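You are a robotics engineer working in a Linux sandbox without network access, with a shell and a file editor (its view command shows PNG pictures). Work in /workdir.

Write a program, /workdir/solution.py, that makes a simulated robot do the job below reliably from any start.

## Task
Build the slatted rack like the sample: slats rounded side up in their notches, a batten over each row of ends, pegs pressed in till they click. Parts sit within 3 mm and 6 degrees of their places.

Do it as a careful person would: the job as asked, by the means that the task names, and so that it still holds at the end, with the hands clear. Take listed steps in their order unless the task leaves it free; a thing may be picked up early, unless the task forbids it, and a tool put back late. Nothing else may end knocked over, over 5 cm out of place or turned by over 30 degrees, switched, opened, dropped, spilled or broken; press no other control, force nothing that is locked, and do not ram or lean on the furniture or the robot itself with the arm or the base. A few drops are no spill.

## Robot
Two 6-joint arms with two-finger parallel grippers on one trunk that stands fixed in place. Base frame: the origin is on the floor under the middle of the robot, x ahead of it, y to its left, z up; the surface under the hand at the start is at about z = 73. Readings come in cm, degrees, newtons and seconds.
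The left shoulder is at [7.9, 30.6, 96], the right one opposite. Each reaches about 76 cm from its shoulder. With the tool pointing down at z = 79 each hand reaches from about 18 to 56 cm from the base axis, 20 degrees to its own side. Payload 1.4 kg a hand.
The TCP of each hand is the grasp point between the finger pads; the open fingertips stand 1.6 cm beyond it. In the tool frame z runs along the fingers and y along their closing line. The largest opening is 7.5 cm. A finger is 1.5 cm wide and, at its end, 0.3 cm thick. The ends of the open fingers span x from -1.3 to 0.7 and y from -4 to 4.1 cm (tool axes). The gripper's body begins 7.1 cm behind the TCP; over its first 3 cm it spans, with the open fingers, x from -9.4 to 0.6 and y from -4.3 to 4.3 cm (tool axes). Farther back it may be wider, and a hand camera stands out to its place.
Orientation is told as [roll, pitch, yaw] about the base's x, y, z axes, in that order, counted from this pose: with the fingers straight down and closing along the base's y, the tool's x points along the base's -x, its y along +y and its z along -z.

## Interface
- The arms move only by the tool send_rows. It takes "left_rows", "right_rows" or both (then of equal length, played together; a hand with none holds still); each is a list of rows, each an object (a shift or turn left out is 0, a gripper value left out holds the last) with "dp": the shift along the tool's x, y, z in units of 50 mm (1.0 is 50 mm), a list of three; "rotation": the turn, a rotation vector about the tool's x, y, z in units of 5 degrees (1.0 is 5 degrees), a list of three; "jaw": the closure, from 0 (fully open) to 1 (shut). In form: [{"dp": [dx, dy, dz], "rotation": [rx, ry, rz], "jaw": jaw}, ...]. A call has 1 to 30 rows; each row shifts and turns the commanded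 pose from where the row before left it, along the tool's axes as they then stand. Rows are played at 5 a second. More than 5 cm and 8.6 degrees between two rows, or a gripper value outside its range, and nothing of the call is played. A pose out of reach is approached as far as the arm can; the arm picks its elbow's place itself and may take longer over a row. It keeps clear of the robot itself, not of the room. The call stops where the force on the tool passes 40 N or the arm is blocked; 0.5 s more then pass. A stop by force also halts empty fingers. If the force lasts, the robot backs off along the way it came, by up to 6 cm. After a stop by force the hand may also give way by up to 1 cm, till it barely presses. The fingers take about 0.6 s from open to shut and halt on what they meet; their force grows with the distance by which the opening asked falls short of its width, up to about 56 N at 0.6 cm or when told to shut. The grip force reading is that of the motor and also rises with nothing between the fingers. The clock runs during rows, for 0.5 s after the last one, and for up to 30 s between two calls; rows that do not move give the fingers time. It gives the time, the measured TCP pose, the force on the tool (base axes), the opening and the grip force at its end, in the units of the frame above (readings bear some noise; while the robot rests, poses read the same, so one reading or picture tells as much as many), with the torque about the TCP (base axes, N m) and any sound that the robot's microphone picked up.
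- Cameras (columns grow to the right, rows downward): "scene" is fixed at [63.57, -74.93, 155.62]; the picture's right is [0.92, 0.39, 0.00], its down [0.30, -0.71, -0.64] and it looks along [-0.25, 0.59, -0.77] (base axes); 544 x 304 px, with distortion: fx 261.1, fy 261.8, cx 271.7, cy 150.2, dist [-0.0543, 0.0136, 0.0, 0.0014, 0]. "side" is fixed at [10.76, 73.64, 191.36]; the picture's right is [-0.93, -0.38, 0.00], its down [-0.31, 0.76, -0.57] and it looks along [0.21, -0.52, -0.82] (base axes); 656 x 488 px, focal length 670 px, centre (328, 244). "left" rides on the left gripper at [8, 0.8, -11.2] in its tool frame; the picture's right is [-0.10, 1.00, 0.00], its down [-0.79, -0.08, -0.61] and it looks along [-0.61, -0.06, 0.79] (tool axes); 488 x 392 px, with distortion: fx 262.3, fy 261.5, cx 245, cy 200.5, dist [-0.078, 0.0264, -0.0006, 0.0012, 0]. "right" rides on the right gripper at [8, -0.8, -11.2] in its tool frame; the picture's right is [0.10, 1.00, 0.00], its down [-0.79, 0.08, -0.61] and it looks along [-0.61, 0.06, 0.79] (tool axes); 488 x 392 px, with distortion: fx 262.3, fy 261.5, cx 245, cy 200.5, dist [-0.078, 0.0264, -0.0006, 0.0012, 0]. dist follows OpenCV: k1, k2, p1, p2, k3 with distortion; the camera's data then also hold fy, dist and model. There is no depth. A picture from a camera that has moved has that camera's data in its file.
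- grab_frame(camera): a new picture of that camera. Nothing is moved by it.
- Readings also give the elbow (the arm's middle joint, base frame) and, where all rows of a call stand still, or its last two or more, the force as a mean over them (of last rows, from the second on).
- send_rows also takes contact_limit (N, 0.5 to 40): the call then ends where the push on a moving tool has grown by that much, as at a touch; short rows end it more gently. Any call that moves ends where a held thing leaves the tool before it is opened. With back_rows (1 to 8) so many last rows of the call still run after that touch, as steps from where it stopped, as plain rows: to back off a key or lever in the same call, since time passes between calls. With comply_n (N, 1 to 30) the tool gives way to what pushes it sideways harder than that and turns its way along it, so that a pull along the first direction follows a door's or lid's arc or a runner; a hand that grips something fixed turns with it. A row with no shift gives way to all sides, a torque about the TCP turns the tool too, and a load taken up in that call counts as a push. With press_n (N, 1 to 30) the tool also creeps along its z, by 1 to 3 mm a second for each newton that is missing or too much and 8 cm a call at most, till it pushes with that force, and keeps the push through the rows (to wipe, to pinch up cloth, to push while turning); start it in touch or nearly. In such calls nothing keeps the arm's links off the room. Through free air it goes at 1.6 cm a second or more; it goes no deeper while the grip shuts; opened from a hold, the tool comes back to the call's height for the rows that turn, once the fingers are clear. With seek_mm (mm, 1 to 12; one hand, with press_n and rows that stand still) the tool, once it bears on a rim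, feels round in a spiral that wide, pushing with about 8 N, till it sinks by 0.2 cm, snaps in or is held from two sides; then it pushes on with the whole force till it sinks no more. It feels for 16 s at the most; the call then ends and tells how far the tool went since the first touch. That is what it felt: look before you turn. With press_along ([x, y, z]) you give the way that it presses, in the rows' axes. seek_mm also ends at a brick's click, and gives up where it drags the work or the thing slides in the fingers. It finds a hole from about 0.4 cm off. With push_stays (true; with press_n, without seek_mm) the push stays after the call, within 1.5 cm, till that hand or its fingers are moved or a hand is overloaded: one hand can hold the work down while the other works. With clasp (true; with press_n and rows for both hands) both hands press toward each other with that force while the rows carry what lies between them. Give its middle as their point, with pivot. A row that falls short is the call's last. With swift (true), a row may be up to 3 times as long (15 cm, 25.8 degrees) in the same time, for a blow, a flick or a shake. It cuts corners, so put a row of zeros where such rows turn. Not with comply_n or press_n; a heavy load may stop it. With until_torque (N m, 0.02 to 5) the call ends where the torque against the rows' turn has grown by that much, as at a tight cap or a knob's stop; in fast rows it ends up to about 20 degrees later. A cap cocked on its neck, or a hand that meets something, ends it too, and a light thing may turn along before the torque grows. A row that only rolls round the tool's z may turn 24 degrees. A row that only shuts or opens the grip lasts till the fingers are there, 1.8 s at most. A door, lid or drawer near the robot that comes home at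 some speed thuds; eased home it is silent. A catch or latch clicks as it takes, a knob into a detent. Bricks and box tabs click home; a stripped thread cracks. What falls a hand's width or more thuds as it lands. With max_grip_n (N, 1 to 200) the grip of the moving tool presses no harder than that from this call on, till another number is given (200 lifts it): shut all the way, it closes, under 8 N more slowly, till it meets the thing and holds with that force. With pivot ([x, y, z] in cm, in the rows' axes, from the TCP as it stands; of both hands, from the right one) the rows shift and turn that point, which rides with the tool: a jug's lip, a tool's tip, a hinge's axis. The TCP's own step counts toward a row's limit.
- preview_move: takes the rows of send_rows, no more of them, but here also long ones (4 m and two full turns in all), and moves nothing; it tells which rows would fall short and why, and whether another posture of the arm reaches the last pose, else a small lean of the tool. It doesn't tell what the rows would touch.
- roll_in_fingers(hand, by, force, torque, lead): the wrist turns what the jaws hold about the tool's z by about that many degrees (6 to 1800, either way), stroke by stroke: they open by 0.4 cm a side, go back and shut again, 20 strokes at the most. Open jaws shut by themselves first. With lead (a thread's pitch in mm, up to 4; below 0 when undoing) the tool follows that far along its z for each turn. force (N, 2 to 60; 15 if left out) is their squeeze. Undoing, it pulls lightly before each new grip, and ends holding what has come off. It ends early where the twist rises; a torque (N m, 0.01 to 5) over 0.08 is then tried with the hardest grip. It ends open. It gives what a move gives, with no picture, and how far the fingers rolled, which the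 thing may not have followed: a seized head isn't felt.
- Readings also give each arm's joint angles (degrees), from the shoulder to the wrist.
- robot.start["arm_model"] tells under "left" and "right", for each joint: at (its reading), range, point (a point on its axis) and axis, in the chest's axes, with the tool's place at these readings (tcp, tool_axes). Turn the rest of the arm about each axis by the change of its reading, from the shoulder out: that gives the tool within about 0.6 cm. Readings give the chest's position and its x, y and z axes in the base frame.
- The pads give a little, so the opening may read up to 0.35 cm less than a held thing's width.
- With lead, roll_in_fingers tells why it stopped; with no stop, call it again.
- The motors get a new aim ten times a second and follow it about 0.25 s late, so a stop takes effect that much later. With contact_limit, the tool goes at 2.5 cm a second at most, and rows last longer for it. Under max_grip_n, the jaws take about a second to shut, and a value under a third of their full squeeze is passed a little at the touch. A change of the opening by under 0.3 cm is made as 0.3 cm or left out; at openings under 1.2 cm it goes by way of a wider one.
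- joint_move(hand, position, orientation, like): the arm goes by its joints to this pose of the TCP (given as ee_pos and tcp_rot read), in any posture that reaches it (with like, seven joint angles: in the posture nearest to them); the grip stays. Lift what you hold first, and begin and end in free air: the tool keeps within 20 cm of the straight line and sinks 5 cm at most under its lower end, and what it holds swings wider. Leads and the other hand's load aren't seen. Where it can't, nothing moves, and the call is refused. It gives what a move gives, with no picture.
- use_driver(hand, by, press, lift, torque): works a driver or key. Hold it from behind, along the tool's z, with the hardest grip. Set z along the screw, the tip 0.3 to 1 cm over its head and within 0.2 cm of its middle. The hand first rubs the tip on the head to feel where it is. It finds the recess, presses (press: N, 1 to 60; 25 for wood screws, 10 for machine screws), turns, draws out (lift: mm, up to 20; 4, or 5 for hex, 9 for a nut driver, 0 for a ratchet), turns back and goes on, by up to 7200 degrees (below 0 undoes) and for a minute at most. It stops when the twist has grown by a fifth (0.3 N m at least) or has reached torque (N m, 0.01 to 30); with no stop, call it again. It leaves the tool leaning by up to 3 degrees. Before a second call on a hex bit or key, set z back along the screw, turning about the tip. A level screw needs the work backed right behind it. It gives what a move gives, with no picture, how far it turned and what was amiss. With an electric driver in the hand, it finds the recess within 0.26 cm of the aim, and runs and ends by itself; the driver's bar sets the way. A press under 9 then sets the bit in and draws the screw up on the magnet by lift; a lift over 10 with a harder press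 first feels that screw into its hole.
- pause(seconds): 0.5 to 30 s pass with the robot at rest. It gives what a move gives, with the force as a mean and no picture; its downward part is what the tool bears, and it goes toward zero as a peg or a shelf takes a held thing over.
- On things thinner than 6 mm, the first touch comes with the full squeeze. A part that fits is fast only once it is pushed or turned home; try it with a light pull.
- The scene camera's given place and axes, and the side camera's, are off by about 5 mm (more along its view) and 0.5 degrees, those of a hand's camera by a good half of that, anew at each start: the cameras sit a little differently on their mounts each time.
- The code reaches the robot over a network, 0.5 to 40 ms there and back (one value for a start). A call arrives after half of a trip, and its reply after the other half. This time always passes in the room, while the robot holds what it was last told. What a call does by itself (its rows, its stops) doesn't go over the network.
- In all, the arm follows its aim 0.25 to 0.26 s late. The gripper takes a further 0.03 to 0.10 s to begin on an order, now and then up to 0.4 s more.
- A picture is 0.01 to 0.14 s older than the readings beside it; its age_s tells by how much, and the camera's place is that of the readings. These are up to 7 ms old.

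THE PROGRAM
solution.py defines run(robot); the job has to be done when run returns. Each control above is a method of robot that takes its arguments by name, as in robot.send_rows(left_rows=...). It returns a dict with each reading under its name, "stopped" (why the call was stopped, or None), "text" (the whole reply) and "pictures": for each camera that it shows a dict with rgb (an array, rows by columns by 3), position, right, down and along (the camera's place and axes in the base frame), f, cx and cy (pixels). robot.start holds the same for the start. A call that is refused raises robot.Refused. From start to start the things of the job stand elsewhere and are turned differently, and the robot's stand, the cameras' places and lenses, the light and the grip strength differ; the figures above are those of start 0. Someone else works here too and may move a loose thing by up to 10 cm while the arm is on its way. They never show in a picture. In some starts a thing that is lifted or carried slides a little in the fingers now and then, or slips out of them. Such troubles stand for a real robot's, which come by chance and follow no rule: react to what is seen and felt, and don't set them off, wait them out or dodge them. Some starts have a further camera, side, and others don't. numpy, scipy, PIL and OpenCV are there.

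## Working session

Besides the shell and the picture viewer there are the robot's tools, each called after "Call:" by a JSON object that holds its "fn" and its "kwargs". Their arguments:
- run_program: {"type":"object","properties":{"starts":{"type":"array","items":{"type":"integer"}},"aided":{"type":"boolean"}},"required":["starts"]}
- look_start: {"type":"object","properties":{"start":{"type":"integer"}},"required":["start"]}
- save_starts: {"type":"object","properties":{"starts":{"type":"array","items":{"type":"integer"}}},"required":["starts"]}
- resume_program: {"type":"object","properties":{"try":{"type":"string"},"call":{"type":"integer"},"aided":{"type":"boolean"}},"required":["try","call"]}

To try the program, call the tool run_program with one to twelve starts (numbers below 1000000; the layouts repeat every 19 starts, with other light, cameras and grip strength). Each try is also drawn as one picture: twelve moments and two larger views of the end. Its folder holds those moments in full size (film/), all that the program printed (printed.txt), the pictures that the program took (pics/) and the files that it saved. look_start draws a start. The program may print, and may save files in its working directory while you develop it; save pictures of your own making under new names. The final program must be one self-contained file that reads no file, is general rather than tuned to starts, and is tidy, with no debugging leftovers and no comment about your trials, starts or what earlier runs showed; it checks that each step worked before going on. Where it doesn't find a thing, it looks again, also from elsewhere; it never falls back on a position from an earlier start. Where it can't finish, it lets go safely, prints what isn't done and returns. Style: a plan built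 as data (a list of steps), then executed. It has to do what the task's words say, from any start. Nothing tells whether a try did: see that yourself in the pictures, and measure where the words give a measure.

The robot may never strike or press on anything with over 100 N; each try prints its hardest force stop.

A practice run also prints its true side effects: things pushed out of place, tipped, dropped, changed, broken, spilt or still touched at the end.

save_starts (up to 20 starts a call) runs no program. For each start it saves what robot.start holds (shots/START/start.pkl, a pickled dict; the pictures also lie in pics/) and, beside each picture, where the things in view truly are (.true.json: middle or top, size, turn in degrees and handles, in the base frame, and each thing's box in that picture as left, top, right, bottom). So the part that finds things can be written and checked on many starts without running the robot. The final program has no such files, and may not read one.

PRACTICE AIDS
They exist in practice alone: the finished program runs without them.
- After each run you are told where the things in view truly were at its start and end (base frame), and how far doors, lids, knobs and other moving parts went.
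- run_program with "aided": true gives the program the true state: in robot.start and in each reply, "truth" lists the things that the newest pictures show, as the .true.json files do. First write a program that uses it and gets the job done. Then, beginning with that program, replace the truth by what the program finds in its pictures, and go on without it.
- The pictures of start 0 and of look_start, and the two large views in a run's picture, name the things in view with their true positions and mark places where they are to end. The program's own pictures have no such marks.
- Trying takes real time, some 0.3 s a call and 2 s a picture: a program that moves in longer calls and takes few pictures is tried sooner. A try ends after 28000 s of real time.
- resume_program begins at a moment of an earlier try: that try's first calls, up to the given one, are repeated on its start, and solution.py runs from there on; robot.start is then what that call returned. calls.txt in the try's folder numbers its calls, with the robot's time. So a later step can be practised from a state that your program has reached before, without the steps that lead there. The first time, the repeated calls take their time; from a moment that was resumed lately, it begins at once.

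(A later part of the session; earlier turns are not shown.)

```bash
cd /workdir && ls && wc -l src/*.py && cat src/a_base.py src/b_shapes.py
```

```text
devlib.py
exp1.py
exp2.py
exp3.py
exp4.py
exp5.py
exp6.py
exp7.py
kin.py
pics
runs
shots
solution.py
src
start0
tmp
vis0.py
vis1.py
   74 src/a_base.py
  140 src/b_shapes.py
  297 src/c_vision.py
  274 src/d_arm.py
  377 src/e_bench.py
  611 src/f_steps.py
  104 src/g_plan.py
   61 src/x_dev.py
 1938 total
"""Builds the slatted rack: nine slats, two battens, four pegs.

Lengths are in cm. A pose is a 4 x 4 matrix. The hand cameras find every part by fitting
its drawing to the edges in a picture, and steer it to its place relative to the frame.
"""
import itertools
import re

import cv2
import numpy as np
from scipy.optimize import least_squares
from scipy.spatial import ConvexHull
from scipy.spatial.transform import Rotation

norm = np.linalg.norm


class Setback(Exception):
    """A step did not work out; it may be tried again."""


# ---------------------------------------------------------------- poses

def pose(rotation=np.eye(3), position=(0, 0, 0)):
    matrix = np.eye(4)
    matrix[:3, :3], matrix[:3, 3] = rotation, position
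    return matrix


def shift(x=0.0, y=0.0, z=0.0):
    return pose(position=(x, y, z))


def twist(vector):
    """The pose for a shift (first three numbers) and a rotation vector (last three)."""
    return pose(cv2.Rodrigues(np.array(vector[3:], float))[0], vector[:3])


def turn(axis, degrees):
    return twist(np.radians(degrees) * np.eye(6)[3 + "xyz".index(axis)])


def untwist(matrix):
    return np.r_[matrix[:3, 3], Rotation.from_matrix(matrix[:3, :3]).as_rotvec()]


def inverse(matrix):
    return pose(matrix[:3, :3].T, -matrix[:3, :3].T @ matrix[:3, 3])


def apply(matrix, points):
    return np.asarray(points, float) @ matrix[:3, :3].T + matrix[:3, 3]


def squared_up(rotation):
    left, _, right = np.linalg.svd(rotation)
    return left @ right


def heading(matrix):
    return np.degrees(np.arctan2(matrix[1, 0], matrix[0, 0]))


def blend(start, end, share):
    return start @ twist(untwist(inverse(start) @ end) * share)


FINGERS_DOWN = pose(np.diag([-1.0, 1.0, -1.0]))


def hand_pose(position, yaw=0.0, lean=0.0, roll=0.0):
    """A tool pose; with a positive lean the fingers point ahead and the camera sinks."""
    return shift(*position) @ turn("z", yaw) @ turn("y", -lean) @ turn("x", roll) @ FINGERS_DOWN


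# ---------------------------------------------------------------- drawings of the parts

class Shape:
    """Convex solids of one colour, with points along their edges and holes (x, y, z, radius)."""

    def __init__(self, solids, colour, holes=(), gap=0.5):
        self.colour, self.holes = np.log(colour), holes
        self.solids, self.corners = solids, np.vstack(solids)
        faces, points, tangents = [], [], []
        for corners in map(np.array, solids):
            hull = ConvexHull(corners)
            faces.append(np.unique(hull.equations.round(6), axis=0))
            for i, triangle in enumerate(hull.simplices):
                for k, j in enumerate(hull.neighbors[i]):
                    if i < j and norm(hull.equations[i] - hull.equations[j]) > 1e-4:
                        a, b = corners[np.delete(triangle, k)]
                        count = int(norm(b - a) / gap + 0.7)
                        points += [a + (b - a) * (n + 0.5) / count for n in range(count)]
                        tangents += [(b - a) / norm(b - a)] * count
        for (x, y, z, radius), angle in itertools.product(holes, np.arange(16) * np.pi / 8):
            points.append((x + radius * np.cos(angle), y + radius * np.sin(angle), z))
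            tangents.append((-np.sin(angle), np.cos(angle), 0))
        self.points, self.tangents = np.array(points), np.array(tangents)
        self.faces = faces
        self.bounds = np.array([(np.min(solid, 0), np.max(solid, 0)) for solid in solids])

    def cast(self, origin, rays):
        """How far each ray goes to the shape, the normal there, and whether it is in a hole."""
        depth, normal = np.full(len(rays), np.inf), np.zeros((len(rays), 3))
        slabs = (self.bounds - origin).astype(np.float32)[..., None] / rays.T.astype(np.float32)
        near, far = slabs.min(1).max(1), slabs.max(1).min(1)
        for faces, passing in zip(self.faces, (near <= far) & (far > 0)):
            i = np.flatnonzero(passing)
            if len(i):
                slope = rays[i] @ faces[:, :3].T
                reach = -(faces[:, :3] @ origin + faces[:, 3]) / slope
                entries = np.where(slope < 0, reach, -np.inf)
                entry, leave = entries.max(1), np.where(slope > 0, reach, np.inf).min(1)
                hit = (0 < entry) & (entry < leave) & (entry < depth[i])
                depth[i[hit]], normal[i[hit]] = entry[hit], faces[entries[hit].argmax(1), :3]
        spot = origin + np.minimum(depth, 1e3)[:, None] * rays
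        hollow = np.zeros(len(rays), bool)
        for x, y, z, radius in self.holes:
            hollow |= (norm(spot[:, :2] - (x, y), axis=1) < radius) & (abs(spot[:, 2] - z) < 0.01)
        return depth, normal, hollow


def box(xs, ys, zs):
    return np.array(list(itertools.product(xs, ys, zs)), float)


def turned(*profile):
    """A solid turned about x from (x, radius) pairs."""
    angles = np.arange(20) * np.pi / 10
    return np.array([(x, r * np.cos(a), r * np.sin(a)) for x, r in profile for a in angles])


TABLE_COLOUR, HOLE_COLOUR = np.log((140, 135, 120)), np.log((35, 24, 16))
FRAME_HALF, FRAME_TOP, NOTCH_FLOOR, NOTCH_PITCH = (10.0, 17.6), 3.0, 1.75, 3.359
HOLE_X, HOLE_Y = 8.6, 16.32
SLAT_HALF, SLAT_TOP, BATTEN_HALF, BATTEN_TOP = 9.3, 1.2, 17.6, 1.1
PEG_HEAD, PEG_TIP, PEG_RADIUS, PEG_RESTS = 0.7, 3.5, 0.9, (0, 12.5)
WIDTH = {"green slat": 2.0, "pale slat": 1.3, "batten": 2.4, "peg": 2 * PEG_RADIUS}
PATTERN = (["green slat"] + ["pale slat"] * 3) * 2 + ["green slat"]
NOTCH_Y = (np.arange(len(PATTERN)) - len(PATTERN) // 2) * NOTCH_PITCH


def frame_shape():
    (half_x, half_y), rail, wall, bar = FRAME_HALF, 7.2, 9.425, 15.05
    halves = np.array([WIDTH[kind] / 2 + 0.07 for kind in PATTERN])
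    solids = []
    for s in (-1, 1):
        solids.append(box((-half_x, half_x), (s * bar, s * half_y), (0, FRAME_TOP)))
        solids.append(box((s * rail, s * half_x), (-bar, bar), (0, NOTCH_FLOOR)))
        solids.append(box((s * wall, s * half_x), (-bar, bar), (NOTCH_FLOOR, FRAME_TOP)))
        for tooth in zip(np.r_[-bar, NOTCH_Y + halves], np.r_[NOTCH_Y - halves, bar]):
            crown = tooth + np.array([0.12, -0.12]) * (np.abs(tooth) < bar)
            solids.append(np.vstack([box((s * rail, s * wall), tooth, (NOTCH_FLOOR, FRAME_TOP - 0.18)),
                                     box((s * rail, s * wall), crown, [FRAME_TOP])]))
    holes = [(x, y, FRAME_TOP, 0.45) for x in (-HOLE_X, HOLE_X) for y in (-HOLE_Y, HOLE_Y)]
    return Shape(solids, (150, 105, 68), holes, gap=0.7)


def slat_shape(width, colour, side=0.85):
    across = np.linspace(-1, 1, 7)
    outline = [(-1, 0), (1, 0)] + list(zip(across, SLAT_TOP - (SLAT_TOP - side) * across ** 2))
    corners = [(x, y * width / 2, z) for x in (-SLAT_HALF, SLAT_HALF) for y, z in outline]
    return Shape([corners], colour, gap=0.3)


def batten_shape(hole=0.48):
    half = WIDTH["batten"] / 2
    solid = box((-BATTEN_HALF, BATTEN_HALF), (-half, half), (0, BATTEN_TOP))
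    return Shape([solid], (130, 88, 65), [(x, 0, BATTEN_TOP, hole) for x in (-HOLE_Y, HOLE_Y)], 0.4)


def peg_shape(top=0.7, chamfer=0.3, under=PEG_HEAD, shank=0.37, taper=0.4, tip=0.22):
    head = turned((-PEG_HEAD, top), (chamfer - PEG_HEAD, PEG_RADIUS), (under, PEG_RADIUS))
    stem = turned((under, shank), (PEG_TIP - taper, shank), (PEG_TIP, tip))
    return Shape([head, stem], (190, 150, 95), gap=0.15)


SHAPES = {"frame": frame_shape(), "batten": batten_shape(), "peg": peg_shape(),
          "green slat": slat_shape(WIDTH["green slat"], (120, 150, 55)),
          "pale slat": slat_shape(WIDTH["pale slat"], (215, 195, 130))}


def finger_solids(opening, sections):
    """Both fingers, from their cross sections (z, far x, near x, inner y, outer y)."""
    rings = [box(xs, ys, [z]) for z, xs, ys in ((s[0], s[1:3], s[3:]) for s in sections)]
    pieces = [np.vstack(pair) + (0, opening / 2, 0) for pair in zip(rings, rings[1:])]
    return pieces + [piece * (1, -1, 1) for piece in pieces]


def fingertips_shape():
    shape = Shape(finger_solids(FULL_OPENING, FINGER[:3]), (45, 45, 43), gap=0.2)
    low = shape.points[:, 2] > -2.2
    shape.points, shape.tangents = shape.points[low], shape.tangents[low]
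    return shape


FULL_OPENING = 7.5
FINGER = [(1.6, -0.62, 0.6, 0, 0.27), (-1.14, -2.67, 0.67, 0, 0.69), (-3.5, -4.56, 0.62, 0.13, 1.7),
          (-4.8, -5.6, 0.6, 0.2, 2.35), (-6.4, -7, 0.6, 0.3, 2.5)]
PALM = box((-9.4, 0.6), (-4.4, 4.4), (-10.1, -6.4))
SHAPES["fingertips"] = fingertips_shape()


class Thing:
    """A part of some kind at some pose; score tells how well its edges were found."""

    def __init__(self, kind, where, score=0.0, certainty=None):
        self.kind, self.pose, self.score, self.certainty = kind, where, score, certainty
        self.shape = SHAPES[kind]

    @property
    def centre(self):
        return self.pose[:3, 3]
```

```bash
cd /workdir && cat src/c_vision.py
```

```text
# ---------------------------------------------------------------- seeing

GAMMA, LUMA, DRAWING_ERROR = 2.2, np.float32([0.3, 0.59, 0.11]), 0.07
OPPONENT = np.array([[0.33, 0.45, 0.22], [1.3, -1.3, 0], [0.65, 0.65, -1.3]])
TABLE_HUE = OPPONENT[1:] @ TABLE_COLOUR
PALE_TINT = np.float32([1.14, 1, 0.62])


def camera_pose(picture):
    axes = np.c_[picture["right"], picture["down"], picture["along"]]
    return pose(squared_up(axes), picture["position"])


def hues(colours):
    return np.log(colours) @ OPPONENT[1:].T


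def balanced(rgb):
    """A picture without its colour cast, and with the hue that glare bleaches out of pale wood."""
    sparse = rgb[::4, ::4]
    grey = (norm(hues(sparse) - TABLE_HUE, axis=2) < 0.35) & (abs(sparse[..., 1] - 155) < 85)
    cast = np.median(hues(sparse[grey]), axis=0) - TABLE_HUE if grey.any() else np.zeros(2)
    neutral = rgb / np.exp(np.linalg.solve(OPPONENT, np.r_[0, cast])).astype(np.float32)
    bleached = ((rgb[..., :2].min(2, keepdims=True) - 222) / 20).clip(0, 1)
    return neutral + bleached * (neutral[..., 1:2] * PALE_TINT - neutral)


class View:
    """A picture with its lens and the pose that it was taken from."""

    def __init__(self, picture, where):
        self.pose = where
        rgb = picture["rgb"].astype(np.float32) + 4
        layers = np.dstack([balanced(rgb), (rgb @ LUMA) ** GAMMA])
        self.layers = cv2.GaussianBlur(layers, (0, 0), 0.6)
        self.image = self.layers[..., :3]
        self.focal = np.array([picture["f"], picture.get("fy", picture["f"])])
        self.middle = np.array([picture["cx"], picture["cy"]])
        self.lens = np.array(picture.get("dist", np.zeros(5)), float)
        self.hidden = self.cover([])

    def cover(self, solids):
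        """A mask of the picture's rim and of what these solids (in camera axes) cover."""
        mask = np.ones(self.image.shape[:2], np.uint8)
        mask[1:-1, 1:-1] = 0
        for corners in solids:
            if corners[:, 2].max() > 3:
                cv2.fillConvexPoly(mask, cv2.convexHull(self.pixels(corners).astype(np.int32)), 1)
        return cv2.dilate(mask, np.ones((5, 5), np.uint8))

    def pixels(self, points):
        x, y = (points[:, :2] / np.maximum(points[:, 2:], 0.5)).T
        k1, k2, p1, p2, k3 = self.lens
        r2 = x * x + y * y
        gain = 1 + np.polyval([k3, k2, k1, 0], np.minimum(r2, 3))
        return self.middle + self.focal * np.c_[x * gain + 2 * p1 * x * y + p2 * (r2 + 2 * x * x),
                                                y * gain + 2 * p2 * x * y + p1 * (r2 + 2 * y * y)]

    def rays(self, pixels):
        """World directions through these pixels, one unit deep along the camera's axis."""
        flat = cv2.undistortPoints(((pixels - self.middle) / self.focal)[:, None], np.eye(3),
                                   self.lens)[:, 0]
        return np.c_[flat, np.ones(len(flat))] @ self.pose[:3, :3].T + 1e-9

    def shows(self, points):
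        """Which of these points (in camera axes) are in the clear part of the picture."""
        column, row = np.clip(self.pixels(points), 0, np.array(self.hidden.shape[::-1]) - 1).T
        ahead = (points[:, 2] > 3) & (norm(points[:, :2], axis=1) < 1.5 * points[:, 2])
        return ahead & (self.hidden[row.astype(int), column.astype(int)] == 0)

    def sample(self, pixels):
        return cv2.remap(self.layers, pixels.astype(np.float32), None, cv2.INTER_LINEAR,
                         borderMode=cv2.BORDER_REPLICATE)


def paint(things, origin, rays):
    """The depth and the (logarithmic) colour expected along each ray."""
    depth, colour = np.full(len(rays), np.inf), np.tile(TABLE_COLOUR, (len(rays), 1))
    for thing in things:
        rotation = thing.pose[:3, :3]
        reach, normal, hollow = thing.shape.cast((origin - thing.centre) @ rotation, rays @ rotation)
        shade = np.log(0.55 + 0.6 * (normal @ rotation[2]).clip(0, 0.75))
        own = np.where(hollow[:, None], HOLE_COLOUR, thing.shape.colour + shade[:, None])
        colour[reach < depth] = own[reach < depth]
        depth = np.minimum(depth, reach)
    return depth, colour


def image_edges(view, thing, index):
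    """Where these edge points of a thing fall in a view, and the direction across each edge."""
    seen_from = inverse(view.pose) @ thing.pose
    points = thing.shape.points[index]
    pixels = view.pixels(apply(seen_from, points))
    along = view.pixels(apply(seen_from, points + 0.02 * thing.shape.tangents[index])) - pixels
    length = norm(along, axis=1) + 1e-9
    return pixels, np.c_[-along[:, 1], along[:, 0]] / length[:, None], length / 0.02


def expected_edges(view, thing, scene):
    """The edge points of a thing that should show in a view, with the colour step at each
    and the side (-1, 1, or 0 for both) on which the thing's own hue lies."""
    points = apply(inverse(view.pose) @ thing.pose, thing.shape.points)
    index = np.flatnonzero(view.shows(points))
    if not len(index):
        return index, None, None
    pixels, across, scale = image_edges(view, thing, index)
    probes = pixels + np.array([-2.0, -0.05, 0.05, 2.0])[:, None, None] * across
    depth, colour = paint(scene, view.pose[:3, 3], view.rays(probes.reshape(-1, 2)))
    depth, colour = depth.reshape(4, -1), colour.reshape(4, -1, 3)
    step = (colour[3] - colour[0]) @ OPPONENT.T
    tints = norm(np.diff(colour, axis=0) @ OPPONENT[1:].T, axis=2)
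    light = np.exp(GAMMA * colour @ LUMA)
    jumps = abs(np.diff(light, axis=0)) / light.max(0)
    new_hue = norm(step[:, 1:], axis=1) > 0.12
    rounded = new_hue & (tints[1] > 0.1) & thing.kind.endswith(("slat", "peg"))
    alone = rounded | (jumps[0] + jumps[2] < np.maximum(jumps[1], 0.3))
    alone &= tints[0] + tints[2] < tints[1] + 0.35
    plain = (new_hue & (tints[1] > 0.1)) | ((jumps[1] > 0.45) & (new_hue | (abs(step[:, 0]) > 0.2)))
    plain &= new_hue | (thing.kind != "peg")
    in_front = points[index, 2] - depth[1:3].min(0) < np.where(rounded, 1.5, 0.25)
    keep = plain & alone & in_front & (scale > 2)
    own = norm((colour - thing.shape.colour) @ OPPONENT[1:].T, axis=2) < 0.01
    step *= np.where(new_hue[:, None], (0.3, 1, 1), (1, 0, 0))
    return index[keep], step[keep], (new_hue * (1.0 * own[3] - own[0]))[keep]


def summit(curves, weights):
    """The place (in samples, with its fraction) and height of each curve's best local peak."""
    before, here, after = curves[:, :-2], curves[:, 1:-1], curves[:, 2:]
    heights = here * (here >= before) * (here >= after)
    rows, best = np.arange(len(curves)), (heights * weights[..., 1:-1]).argmax(1)
    fraction = (before - after) / np.minimum(before - 2 * here + after, -1e-9) / 2
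    return best + 1 + fraction[rows, best].clip(-1, 1), (heights * (weights[..., 1:-1] > 0))[rows, best]


def find_edges(view, thing, pixels, across, steps, sides, reach):
    """How far across each expected edge the picture has such a step; nan where it has none.

    Colour picks the edge; brightness, which is sharper, places it wherever it changes too.
    """
    offsets = np.arange(-reach - 2, reach + 2.01, 0.5)
    line = pixels[:, None] + offsets[:, None] * across[:, None]
    along = np.c_[across[:, 1], -across[:, 0]][:, None]
    profile = sum(view.sample(line + k * along) for k in (-1, 0, 1)) / 3
    slope, offsets = profile[:, 2:] - profile[:, :-2], offsets[1:-1]
    level = cv2.blur(profile[:, 1:-1], (9, 1), borderType=cv2.BORDER_REPLICATE)
    sought = steps / norm(steps, axis=1, keepdims=True) @ OPPONENT
    match = (slope[..., :3] / level[..., :3] * sought[:, None]).sum(2)
    weights = np.exp(-0.6 * (offsets / reach) ** 2)
    if thing.kind == "fingertips":
        match = abs(match)
    else:
        strange = norm(hues(profile[..., :3]) - OPPONENT[1:] @ thing.shape.colour, axis=2)
        match = np.maximum(match, 0.6 * (strange[:, :-2] - strange[:, 2:]) * sides[:, None])
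        inner = np.where(sides[:, None] > 0, np.roll(strange, -4, 1), np.roll(strange, 4, 1))[:, 1:-1]
        weights = weights * (0.3 + np.exp(-(inner / 0.3) ** 2))
    place, height = summit(match, weights)
    polarity = np.where(steps[:, 1:].any(1)[:, None], np.sign(slope[..., 3]), np.sign(steps[:, :1]))
    contrast = slope[..., 3] * polarity / level[np.arange(len(place)), place.astype(int), 3:]
    apart = abs(np.arange(len(offsets)) - place[:, None])
    sharp_place, sharpness = summit(contrast, np.maximum(1 - (apart / 4.5) ** 2, 0.1 * (apart < 10)))
    sharp = sharpness > np.where(abs(sharp_place - place) < 4.5, 0.1, 1)
    found = offsets[0] + np.where(sharp, sharp_place, place) / 2
    return np.where(height > 0.02, found, np.nan)


def measure_edges(lead, expected, reach):
    """How far the expected edges are off, and how they move when the leading part does."""
    slopes, offsets = [], []
    for view, part, index, steps, sides in expected:
        pixels, across, _ = image_edges(view, part, index)
        distance = apply(inverse(view.pose) @ part.pose, part.shape.points[index])[:, 2]
        blur = np.maximum(1, DRAWING_ERROR * view.focal[0] / distance)
        offsets.append(find_edges(view, part, pixels, across, steps, sides, reach) / blur)
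        points = apply(inverse(lead.pose) @ part.pose, part.shape.points[index])
        moved = [view.pixels(apply(inverse(view.pose) @ lead.pose @ twist(1e-4 * e), points))
                 for e in np.eye(6)]
        slopes.append((((np.array(moved) - pixels) * across).sum(2) / blur).T / 1e-4)
    return np.vstack(slopes), np.concatenate(offsets)


def fit(views, thing, others, doubt, reach, riders=()):
    """Moves a thing, with riders on it, till its edges lie on those found within reach pixels.

    doubt tells how far it may be off along (cm) and about (degrees) its own axes. The score is
    the share of the expected edges that is found, in the direction where that share is least.
    """
    guess, prior = thing.pose, np.diag((np.array(doubt) * np.repeat([1, np.pi / 180], 3)) ** -2.0)
    parts = [Thing(part.kind, part.pose) for part in (thing, *riders)]
    thing, seats = parts[0], [inverse(guess) @ rider.pose for rider in riders]
    for turn_number, reach in enumerate([r for r in (20, 14, 10, 7, 4) if r <= reach] + [3, 2]):
        if turn_number % 3 == 0 or reach == 2:
            expected = [(view, part, *expected_edges(view, part, [*parts, *others]))
                        for view in views for part in parts]
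            expected = [entry for entry in expected if len(entry[2])]
        if sum(len(entry[2]) for entry in expected) < 12:
            return Thing(thing.kind, guess)
        slopes, offsets = measure_edges(thing, expected, reach)
        found, offsets = np.isfinite(offsets), np.nan_to_num(offsets)
        so_far, step = untwist(inverse(guess) @ thing.pose), np.zeros(6)
        for width in np.geomspace(0.5 * reach, max(0.5, 0.12 * reach), 5):
            weighted = slopes.T * (found / (1 + ((offsets - slopes @ step) / width) ** 2))
            step = np.linalg.solve(weighted @ slopes + prior, weighted @ offsets - prior @ so_far)
        thing.pose = thing.pose @ twist(step)
        for rider, seat in zip(parts[1:], seats):
            rider.pose = thing.pose @ seat
    agreeing = slopes[found & (abs(offsets - slopes @ step) < 0.9)]
    thing.certainty = agreeing.T @ agreeing
    shares = np.linalg.solve(slopes.T @ slopes + prior, thing.certainty + prior)
    thing.score = min(np.linalg.eigvals(shares).real.min(), len(agreeing) / len(slopes))
    return thing


def presence(view, thing, others):
    """The share of a thing that has its own hue in a view rather than that of what lies behind."""
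    middle = np.mean(thing.shape.solids[0], axis=0)
    points = apply(inverse(view.pose) @ thing.pose, middle + 0.6 * (thing.shape.points - middle))
    pixels = view.pixels(np.vstack([points[view.shows(points)], points[:1]]))
    own, behind = (paint(scene, view.pose[:3, 3], view.rays(pixels))[1] @ OPPONENT[1:].T
                   for scene in ([thing, *others], others))
    seen = hues(view.sample(pixels[:, None])[:, 0, :3])
    votes = norm(seen - own, axis=1) < norm(seen - behind, axis=1)
    votes = votes[norm(own - behind, axis=1) > 0.25]
    return (votes.sum() + 2) / (len(votes) + 4)


def best_of(things, enough=np.inf):
    """The first thing with a score that is enough, or else the one with the highest."""
    best = None
    for thing in things:
        if best is None or thing.score > best.score:
            best = thing
        if best.score > enough:
            break
    return best


def likeness(view, kind):
    """For each pixel: from 1 for the colour of this kind of part to -1 for another."""
    hue, wanted = hues(view.image) - TABLE_HUE, OPPONENT[1:] @ SHAPES[kind].colour - TABLE_HUE
    amount = hue @ wanted / (wanted @ wanted)
    aside = abs(hue @ (wanted[1], -wanted[0])) / (wanted @ wanted) / np.maximum(amount, 0.7)
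    like = ((amount - 0.35) / 0.25).clip(0, 1) * ((0.6 - aside) / 0.2).clip(0, 1)
    if kind in ("pale slat", "peg"):
        red = view.image[..., 0]
        glint = red / cv2.morphologyEx(red, cv2.MORPH_OPEN, np.ones((19, 19))) * (red > 200)
        like = np.maximum(like, ((glint - 1.15) / 0.15).clip(0, 1) * (hue[..., 0] > -0.15))
    return 2 * like - 1


def floor_grid(region, cell, height):
    xs, ys = (np.arange(low, high, cell) for low, high in region)
    return np.stack(np.meshgrid(xs, ys, [height], indexing="ij"), -1)[:, :, 0]


def chart(view, values, grid, others):
    """Per-pixel values laid out on a grid of points; 0 where these are hidden or out of view."""
    seen_from = inverse(view.pose)
    taken = [apply(seen_from @ thing.pose, solid) for thing in others for solid in thing.shape.solids]
    values = (values * (view.hidden + view.cover(taken) == 0)).astype(np.float32)
    points = apply(seen_from, grid.reshape(-1, 3))
    pixels = view.pixels(points).astype(np.float32).reshape(*grid.shape[:2], 2)
    return cv2.remap(values, pixels, None, cv2.INTER_LINEAR) * view.shows(points).reshape(grid.shape[:2])


def stencil(kind, yaw, cell):
    """A kind's outline from above, as weights that are positive in it and negative around it."""
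    half = int((norm(SHAPES[kind].corners[:, :2], axis=1).max() + 1.2) / cell)
    inside = np.zeros((2 * half + 1, 2 * half + 1), np.uint8)
    for solid in SHAPES[kind].solids:
        outline = (apply(turn("z", yaw), solid)[:, 1::-1] / cell + half) * 16
        cv2.fillConvexPoly(inside, cv2.convexHull(outline.astype(np.int32)), 1, shift=4)
    distance = cv2.distanceTransform(1 - inside, cv2.DIST_L2, 3) * cell
    around = (distance > 0.2) & (distance < 1.1)
    return ((inside / inside.sum() - around / around.sum()) / 2).astype(np.float32)


def spot(views, kind, others, height, region, most):
    """Likely places of a kind of part within region (xs, ys), as (x, y, yaw, likelihood)."""
    cell, yaws = {"frame": (0.5, range(-45, 46, 3)), "batten": (0.4, range(-90, 90, 2)),
                  "peg": (0.2, range(0, 360, 15))}.get(kind, (0.3, range(-90, 90, 3)))
    grid = floor_grid(region, cell, height)
    votes = np.array([chart(view, likeness(view, kind), grid, others) for view in views])
    weights = [(30 / norm(grid - view.pose[:3, 3], axis=2)) ** 6 for view in views] * (votes != 0)
    votes = ((votes * weights).sum(0) / (weights.sum(0) + 1e-9)).astype(np.float32)
    scores = np.array([cv2.filter2D(votes, -1, stencil(kind, yaw, cell), borderType=0) for yaw in yaws])
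    best, places = scores.max(0), []
    while len(places) < most and best.max() > 0.3:
        i, j = np.unravel_index(best.argmax(), best.shape)
        x, y, yaw = *grid[i, j, :2], yaws[scores[:, i, j].argmax()]
        places.append((x, y, yaw, best[i, j]))
        local = apply(inverse(shift(x, y) @ turn("z", yaw)), grid)
        best[(abs(local) < abs(SHAPES[kind].corners).max(0) + (1.0, 0.6, np.inf)).all(2)] = 0
    return places
```

```bash
cd /workdir && cat src/d_arm.py
```

```text
# ---------------------------------------------------------------- the arms

JOINTS = [0, 1, 3, 4, 5, 6]      # of the seven angles in a reading, those that move


class Chain:
    """The kinematics of one arm, as its motors tell them."""

    def __init__(self, model, chest):
        self.home = np.radians(model["at"])[JOINTS]
        self.limits = np.radians(model["range"])[JOINTS].T
        self.points = apply(chest, np.array(model["point"])[JOINTS])
        axes = np.array(model["axis"])[JOINTS] @ chest[:3, :3].T
        self.axes = axes / norm(axes, axis=1, keepdims=True)
        self.tool = chest @ pose(squared_up(np.array(model["tool_axes"]).T), model["tcp"])
        self.screws = np.zeros((6, 4, 4))
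        for screw, point, axis in zip(self.screws, self.points, self.axes):
            screw[:3, :3], screw[:3, 3] = np.cross(np.eye(3), axis), np.cross(point, axis)

    def links(self, q):
        angle = (q - self.home)[:, None, None]
        steps = np.eye(4) + np.sin(angle) * self.screws
        steps += (1 - np.cos(angle)) * (self.screws @ self.screws)
        return np.array(list(itertools.accumulate(steps, np.matmul)))

    def forward(self, q):
        return self.links(q)[-1] @ self.tool

    def jacobian(self, q):
        """The tool's pose and how it shifts and turns with each joint."""
        links = self.links(q)
        tool = links[-1] @ self.tool
        axes = (links[:, :3, :3] @ self.axes[:, :, None])[..., 0]
        points = (links[:, :3, :3] @ self.points[:, :, None])[..., 0] + links[:, :3, 3]
        return tool, np.vstack([np.cross(axes, tool[:3, 3] - points).T, axes.T])

    def solve(self, target, q):
        """The joint angles for a pose, sought from q, and by how much they miss it."""
        weight = np.array([1, 1, 1, 15, 15, 15])
        for _ in range(30):
            tool, jacobian = self.jacobian(q)
            rotation = cv2.Rodrigues(target[:3, :3] @ tool[:3, :3].T)[0][:, 0]
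            error = np.r_[target[:3, 3] - tool[:3, 3], rotation] * weight
            jacobian = jacobian * weight[:, None]
            step = np.linalg.solve(jacobian.T @ jacobian + 0.3 * np.eye(6), jacobian.T @ error)
            last, q = q, np.clip(q + step * min(1, 0.4 / (abs(step).max() + 1e-12)), *self.limits)
            if abs(q - last).max() < 2e-5:
                break
        return q, norm(error)


class Errors:
    """How the true joints and camera differ from the readings: learnt from pictures."""

    DOUBT = np.r_[np.radians([0.6, 0.6, 0.6, 2, 2, 3]),      # joint offsets
                  0.3, 0.3, 0.3, np.radians([0.4] * 3),      # camera mount
                  np.radians([0.05, 0.08, 0.3, 0.1])]        # give of three joints, play of the first
    USUAL = np.r_[np.zeros(12), np.radians([0.06, 0.06, 0.35, -0.15])]

    def __init__(self, chain, mount):
        self.chain, self.given_mount, self.values = chain, mount, self.USUAL

    def weight_torques(self, q):
        links = self.chain.links(q)
        points = (links[:, :3, :3] @ self.chain.points[:, :, None])[..., 0] + links[:, :3, 3]
        axis = links[1, :3, :3] @ self.chain.axes[1]
        hand = apply(links[-1] @ self.chain.tool, (-3, 0, -8))
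        centres = np.array([points[1] + points[2], points[2] + points[3], points[3] + hand]) / 2
        centres, weights = np.vstack([centres, hand]), np.array([14, 10, 8, 9]) / 100
        lever = np.cross((0, 0, -1), axis)
        signs = self.chain.axes[1:4] @ self.chain.axes[1]
        return signs * [weights[i:] @ (centres[i:] - points[i + 1]) @ lever for i in range(3)]

    def joint_errors(self, q, drive, values):
        errors = values[:6].copy()
        errors[1:4] += values[12:15] * self.weight_torques(q)
        errors[0] += values[15] * drive
        return errors

    def tool(self, q, drive=0.0, values=None):
        values = self.values if values is None else values
        return self.chain.forward(q + self.joint_errors(q, drive, values))

    def mount(self, values=None):
        return self.given_mount @ twist((self.values if values is None else values)[6:12])


FRICTION = np.radians([0.25, 0.75, 0.55, 0.42, 0.42, 0.38])
STIFFNESS = np.array([8000, 8000, 8000, 1000, 1000, 1000])       # N cm per radian
MOST_BEND = np.array([0.14, 0.14, 0.11, 0.125])                  # more counts as a blocked arm
WRIST_BEND, MOST_SLANT = 0.08, 0.3                               # radians; N per N
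BRISK, EASY, SLOW = 1.0, 0.5, 0.12


def within(tolerance, one, other, points):
    """Whether the points of a body agree between two poses, to a tolerance for each axis."""
    return norm((apply(one, points) - apply(other, points)) / tolerance, axis=1).max() < 1


class Arm:
    """One arm: its readings (q), its commanded joint angles (aim) and what it holds (load)."""

    def __init__(self, robot, side):
        start = robot.start
        self.robot, self.side, self.sign = robot, side, 1 if side == "left" else -1
        chest = pose(squared_up(np.array(start["chest axes"]).T), start["chest position"])
        self.chain = Chain(start["arm_model"][side], chest)
        self.parking = hand_pose((29, 36 * self.sign, 99), lean=8)
        self.q, self.drive, self.clicked = self.chain.home, 0.0, False
        self.read(start)
        picture = robot.grab_frame(camera=side)["pictures"][side]
        mount = inverse(self.chain.forward(self.q)) @ camera_pose(picture)
        self.errors = Errors(self.chain, mount)
        self.aim, self.lead = None, np.array([-FRICTION, FRICTION])
        self.load, self.origin, self.tried = None, None, []

    def read(self, reply):
        angles = Rotation.from_euler("xyz", reply[f"{self.side}_tcp_rot"], degrees=True)
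        self.note_tool(pose(angles.as_matrix(), reply[f"{self.side}_ee_pos"]) @ FINGERS_DOWN,
                       np.radians(reply[f"{self.side}_joint angles"])[JOINTS])
        self.opening, self.reply = reply[f"{self.side}_opening"], reply
        self.clicked |= bool(re.search("heard:.*(snap|click)", reply["text"]))

    def note_tool(self, tool, angles):
        """Refines the joint angles by the tool's reading, and follows the first joint's play."""
        last, self.q = self.q, self.chain.solve(tool, angles)[0]
        self.drive = np.clip(self.drive + (self.q[0] - last[0]) / -Errors.USUAL[15], -1, 1)

    @property
    def tool(self):
        return self.errors.tool(self.q, self.drive)

    def joints_for(self, target):
        """The readings at which the tool is truly at a pose, or None if it is out of reach."""
        offset = apply(target, (-4.4, 0, -16.6)) - self.chain.points[0]
        bearing = np.arctan2(offset[1], offset[0])
        ahead = target @ FINGERS_DOWN
        roll = (bearing - np.arctan2(-ahead[0, 1], ahead[1, 1]) + np.pi) % (2 * np.pi) - np.pi
        if norm(offset[:2]) > 62 or abs(roll) > 2.4:
            return None
        guess = np.array([-self.sign * bearing, 0.5, 1.6, 0.8, np.pi / 2, -self.sign * roll])
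        q, miss = self.chain.solve(target, guess)
        q = q - self.errors.joint_errors(q, 0, self.errors.values)
        return q if miss < 0.02 and self.slack(q) > 0 else None

    def slack(self, q):
        """How many degrees the joints are from their limits and the elbow from being straight."""
        (low, high), both = self.chain.limits, np.array([q, q + self.errors.values[:6]])
        return np.degrees(min((both - low).min(), (high - both).min(), (q[2] - 0.27) / 2)) - 3

    def send(self, rows, **options):
        self.read(self.robot.send_rows(**{f"{self.side}_rows": rows}, **options))
        if self.reply["stopped"] or re.search("out of reach|short", self.reply["text"]):
            self.aim = None
            raise Setback(self.reply["stopped"] or f"the {self.side} arm fell short")

    def play(self, aims, pace, opening=None, rows_per_call=30):
        """Takes the command through these joint angles, easing into and out of each."""
        rows, limits = [], np.array([4, 0.14]) * pace
        for last, aim in zip([self.aim, *aims], aims):
            for count in itertools.count(1):
                shares = (1 - np.cos(np.linspace(0, np.pi, count + 1))) / 2
                poses = [self.chain.forward(last + (aim - last) * share) for share in shares]
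                steps = np.array([untwist(inverse(a) @ b) for a, b in zip(poses, poses[1:])])
                if (norm(steps.reshape(-1, 2, 3), axis=2) < limits).all():
                    break
            rows += [{"dp": list(s[:3] / 5), "rotation": list(np.degrees(s[3:]) / 5)} for s in steps]
        if opening is not None:
            rows[0]["jaw"] = 1 - opening / FULL_OPENING
        self.aim = aims[-1]
        for i in range(0, len(rows), rows_per_call):
            self.send(rows[i:i + rows_per_call])

    def reach(self, goals, pace, opening=None, touching=False):
        """Leads the joints to these goals in turn, commanding them beyond by what friction holds.

        What they then still lack teaches the lead for next time, unless the hand touches a thing.
        """
        play = self.errors.values[15] * np.eye(6)[0]
        aims, last, drive = [], self.q, self.drive
        for goal in goals:
            way = np.clip((goal - last - play * drive) / 0.001, -1, 1)
            drive += abs(way[0]) * (np.sign(way[0]) - drive)
            lead = self.lead.mean(0) + way * (self.lead[1] - self.lead[0]) / 2
            aims += [last + lead, goal - play * drive + lead]
            last = goal - play * drive
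        self.play(aims, pace, opening)
        if abs(last - self.q).max() > (0.2 if touching else 0.08):
            self.aim = None
            raise Setback(f"the {self.side} arm is held back")
        if not touching:
            lack = np.clip(last - self.q, -0.01, 0.01)
            self.lead += lack * (0.45 + 0.15 * np.array([-way, way]))

    def move(self, targets, pace=SLOW, **options):
        """Moves the tool through poses that lie a few centimetres apart at the most."""
        goals = [self.joints_for(target) for target in targets]
        if any(goal is None for goal in goals):
            raise Setback(f"the {self.side} arm does not reach")
        self.reach(goals, pace, **options)

    def settle(self, target, points, tolerance):
        """Moves on to a pose till these points (in tool axes) read within the tolerance."""
        for _ in range(4):
            if not within(tolerance, self.tool, target, points):
                self.move([target])

    def bend(self, q, point, force):
        """By how much the soft joints must be overdriven to push down with a point of the tool.

        Where the wrist is too weak for that, the push slants a little along the hand.
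        """
        tool, jacobian = self.chain.jacobian(q)
        moves = jacobian[:3] + np.cross(jacobian[3:].T, tool[:3, :3] @ point).T
        out = np.cross(jacobian[3:, 1], (0, 0, 1)) @ moves / STIFFNESS
        down = -force * moves[2] / STIFFNESS
        slant = (np.clip(down[3], -WRIST_BEND, WRIST_BEND) - down[3]) / out[3]
        return down + out * np.clip(slant, -MOST_SLANT * force, MOST_SLANT * force)

    def strength(self, q, point):
        """The hardest push in a posture that does not count as a blocked arm."""
        return next(force for force in range(32, 0, -1)
                    if (abs(self.bend(q, point, force)[:4]) < MOST_BEND).all())

    def push(self, point, force):
        bend = self.bend(self.q, point, force)
        aim = self.q + self.lead.mean(0) + np.tanh(bend / FRICTION) * FRICTION + bend
        self.play([aim], 0.2, rows_per_call=3)

    def grip(self, opening, **options):
        still = {"dp": [0, 0, 0]}
        self.send([{**still, "jaw": 1 - opening / FULL_OPENING}, still, still], **options)

    def go_by_joints(self, tool):
        """Moves through free air to a pose as it reads, after which the command is known."""
        angles = Rotation.from_matrix((tool @ FINGERS_DOWN)[:3, :3]).as_euler("xyz", degrees=True)
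        self.read(self.robot.joint_move(hand=self.side, position=list(tool[:3, 3]),
                                        orientation=list(angles),
                                        like=self.reply[f"{self.side}_joint angles"]))
        self.aim = self.chain.solve(tool, self.q)[0]

    def back_off(self, height):
        """Rises into free air and takes up the command anew, as after a stop."""
        rise = int(height - self.tool[2, 3])
        if rise > 0:
            rows = [{"dp": list(self.tool[2, :3] / 5)}] * rise
            self.read(self.robot.send_rows(**{f"{self.side}_rows": rows}))
        bending = max(0, 0.8 - self.q[2]) * np.array([0, -0.5, 1, -0.5, 0, 0])
        try:
            self.go_by_joints(self.chain.forward(self.q + bending))
        except self.robot.Refused:
            self.go_by_joints(self.parking)

    def look(self):
        picture = self.robot.grab_frame(camera=self.side)["pictures"][self.side]
        self.note_tool(camera_pose(picture) @ inverse(self.errors.given_mount), self.q)
        return Sight(self, picture)


class Sight(View):
    """A hand camera's view, with the readings that it was taken at."""

    def __init__(self, arm, picture):
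        super().__init__(picture, None)
        self.arm, self.q, self.drive, self.opening = arm, arm.q, arm.drive, arm.opening
        self.place()

    def place(self):
        self.tool, mount = self.arm.errors.tool(self.q, self.drive), self.arm.errors.mount()
        self.pose = self.tool @ mount
        hand = finger_solids(self.opening, FINGER) + [PALM]
        self.hidden = self.cover([apply(inverse(mount), solid) for solid in hand])
```

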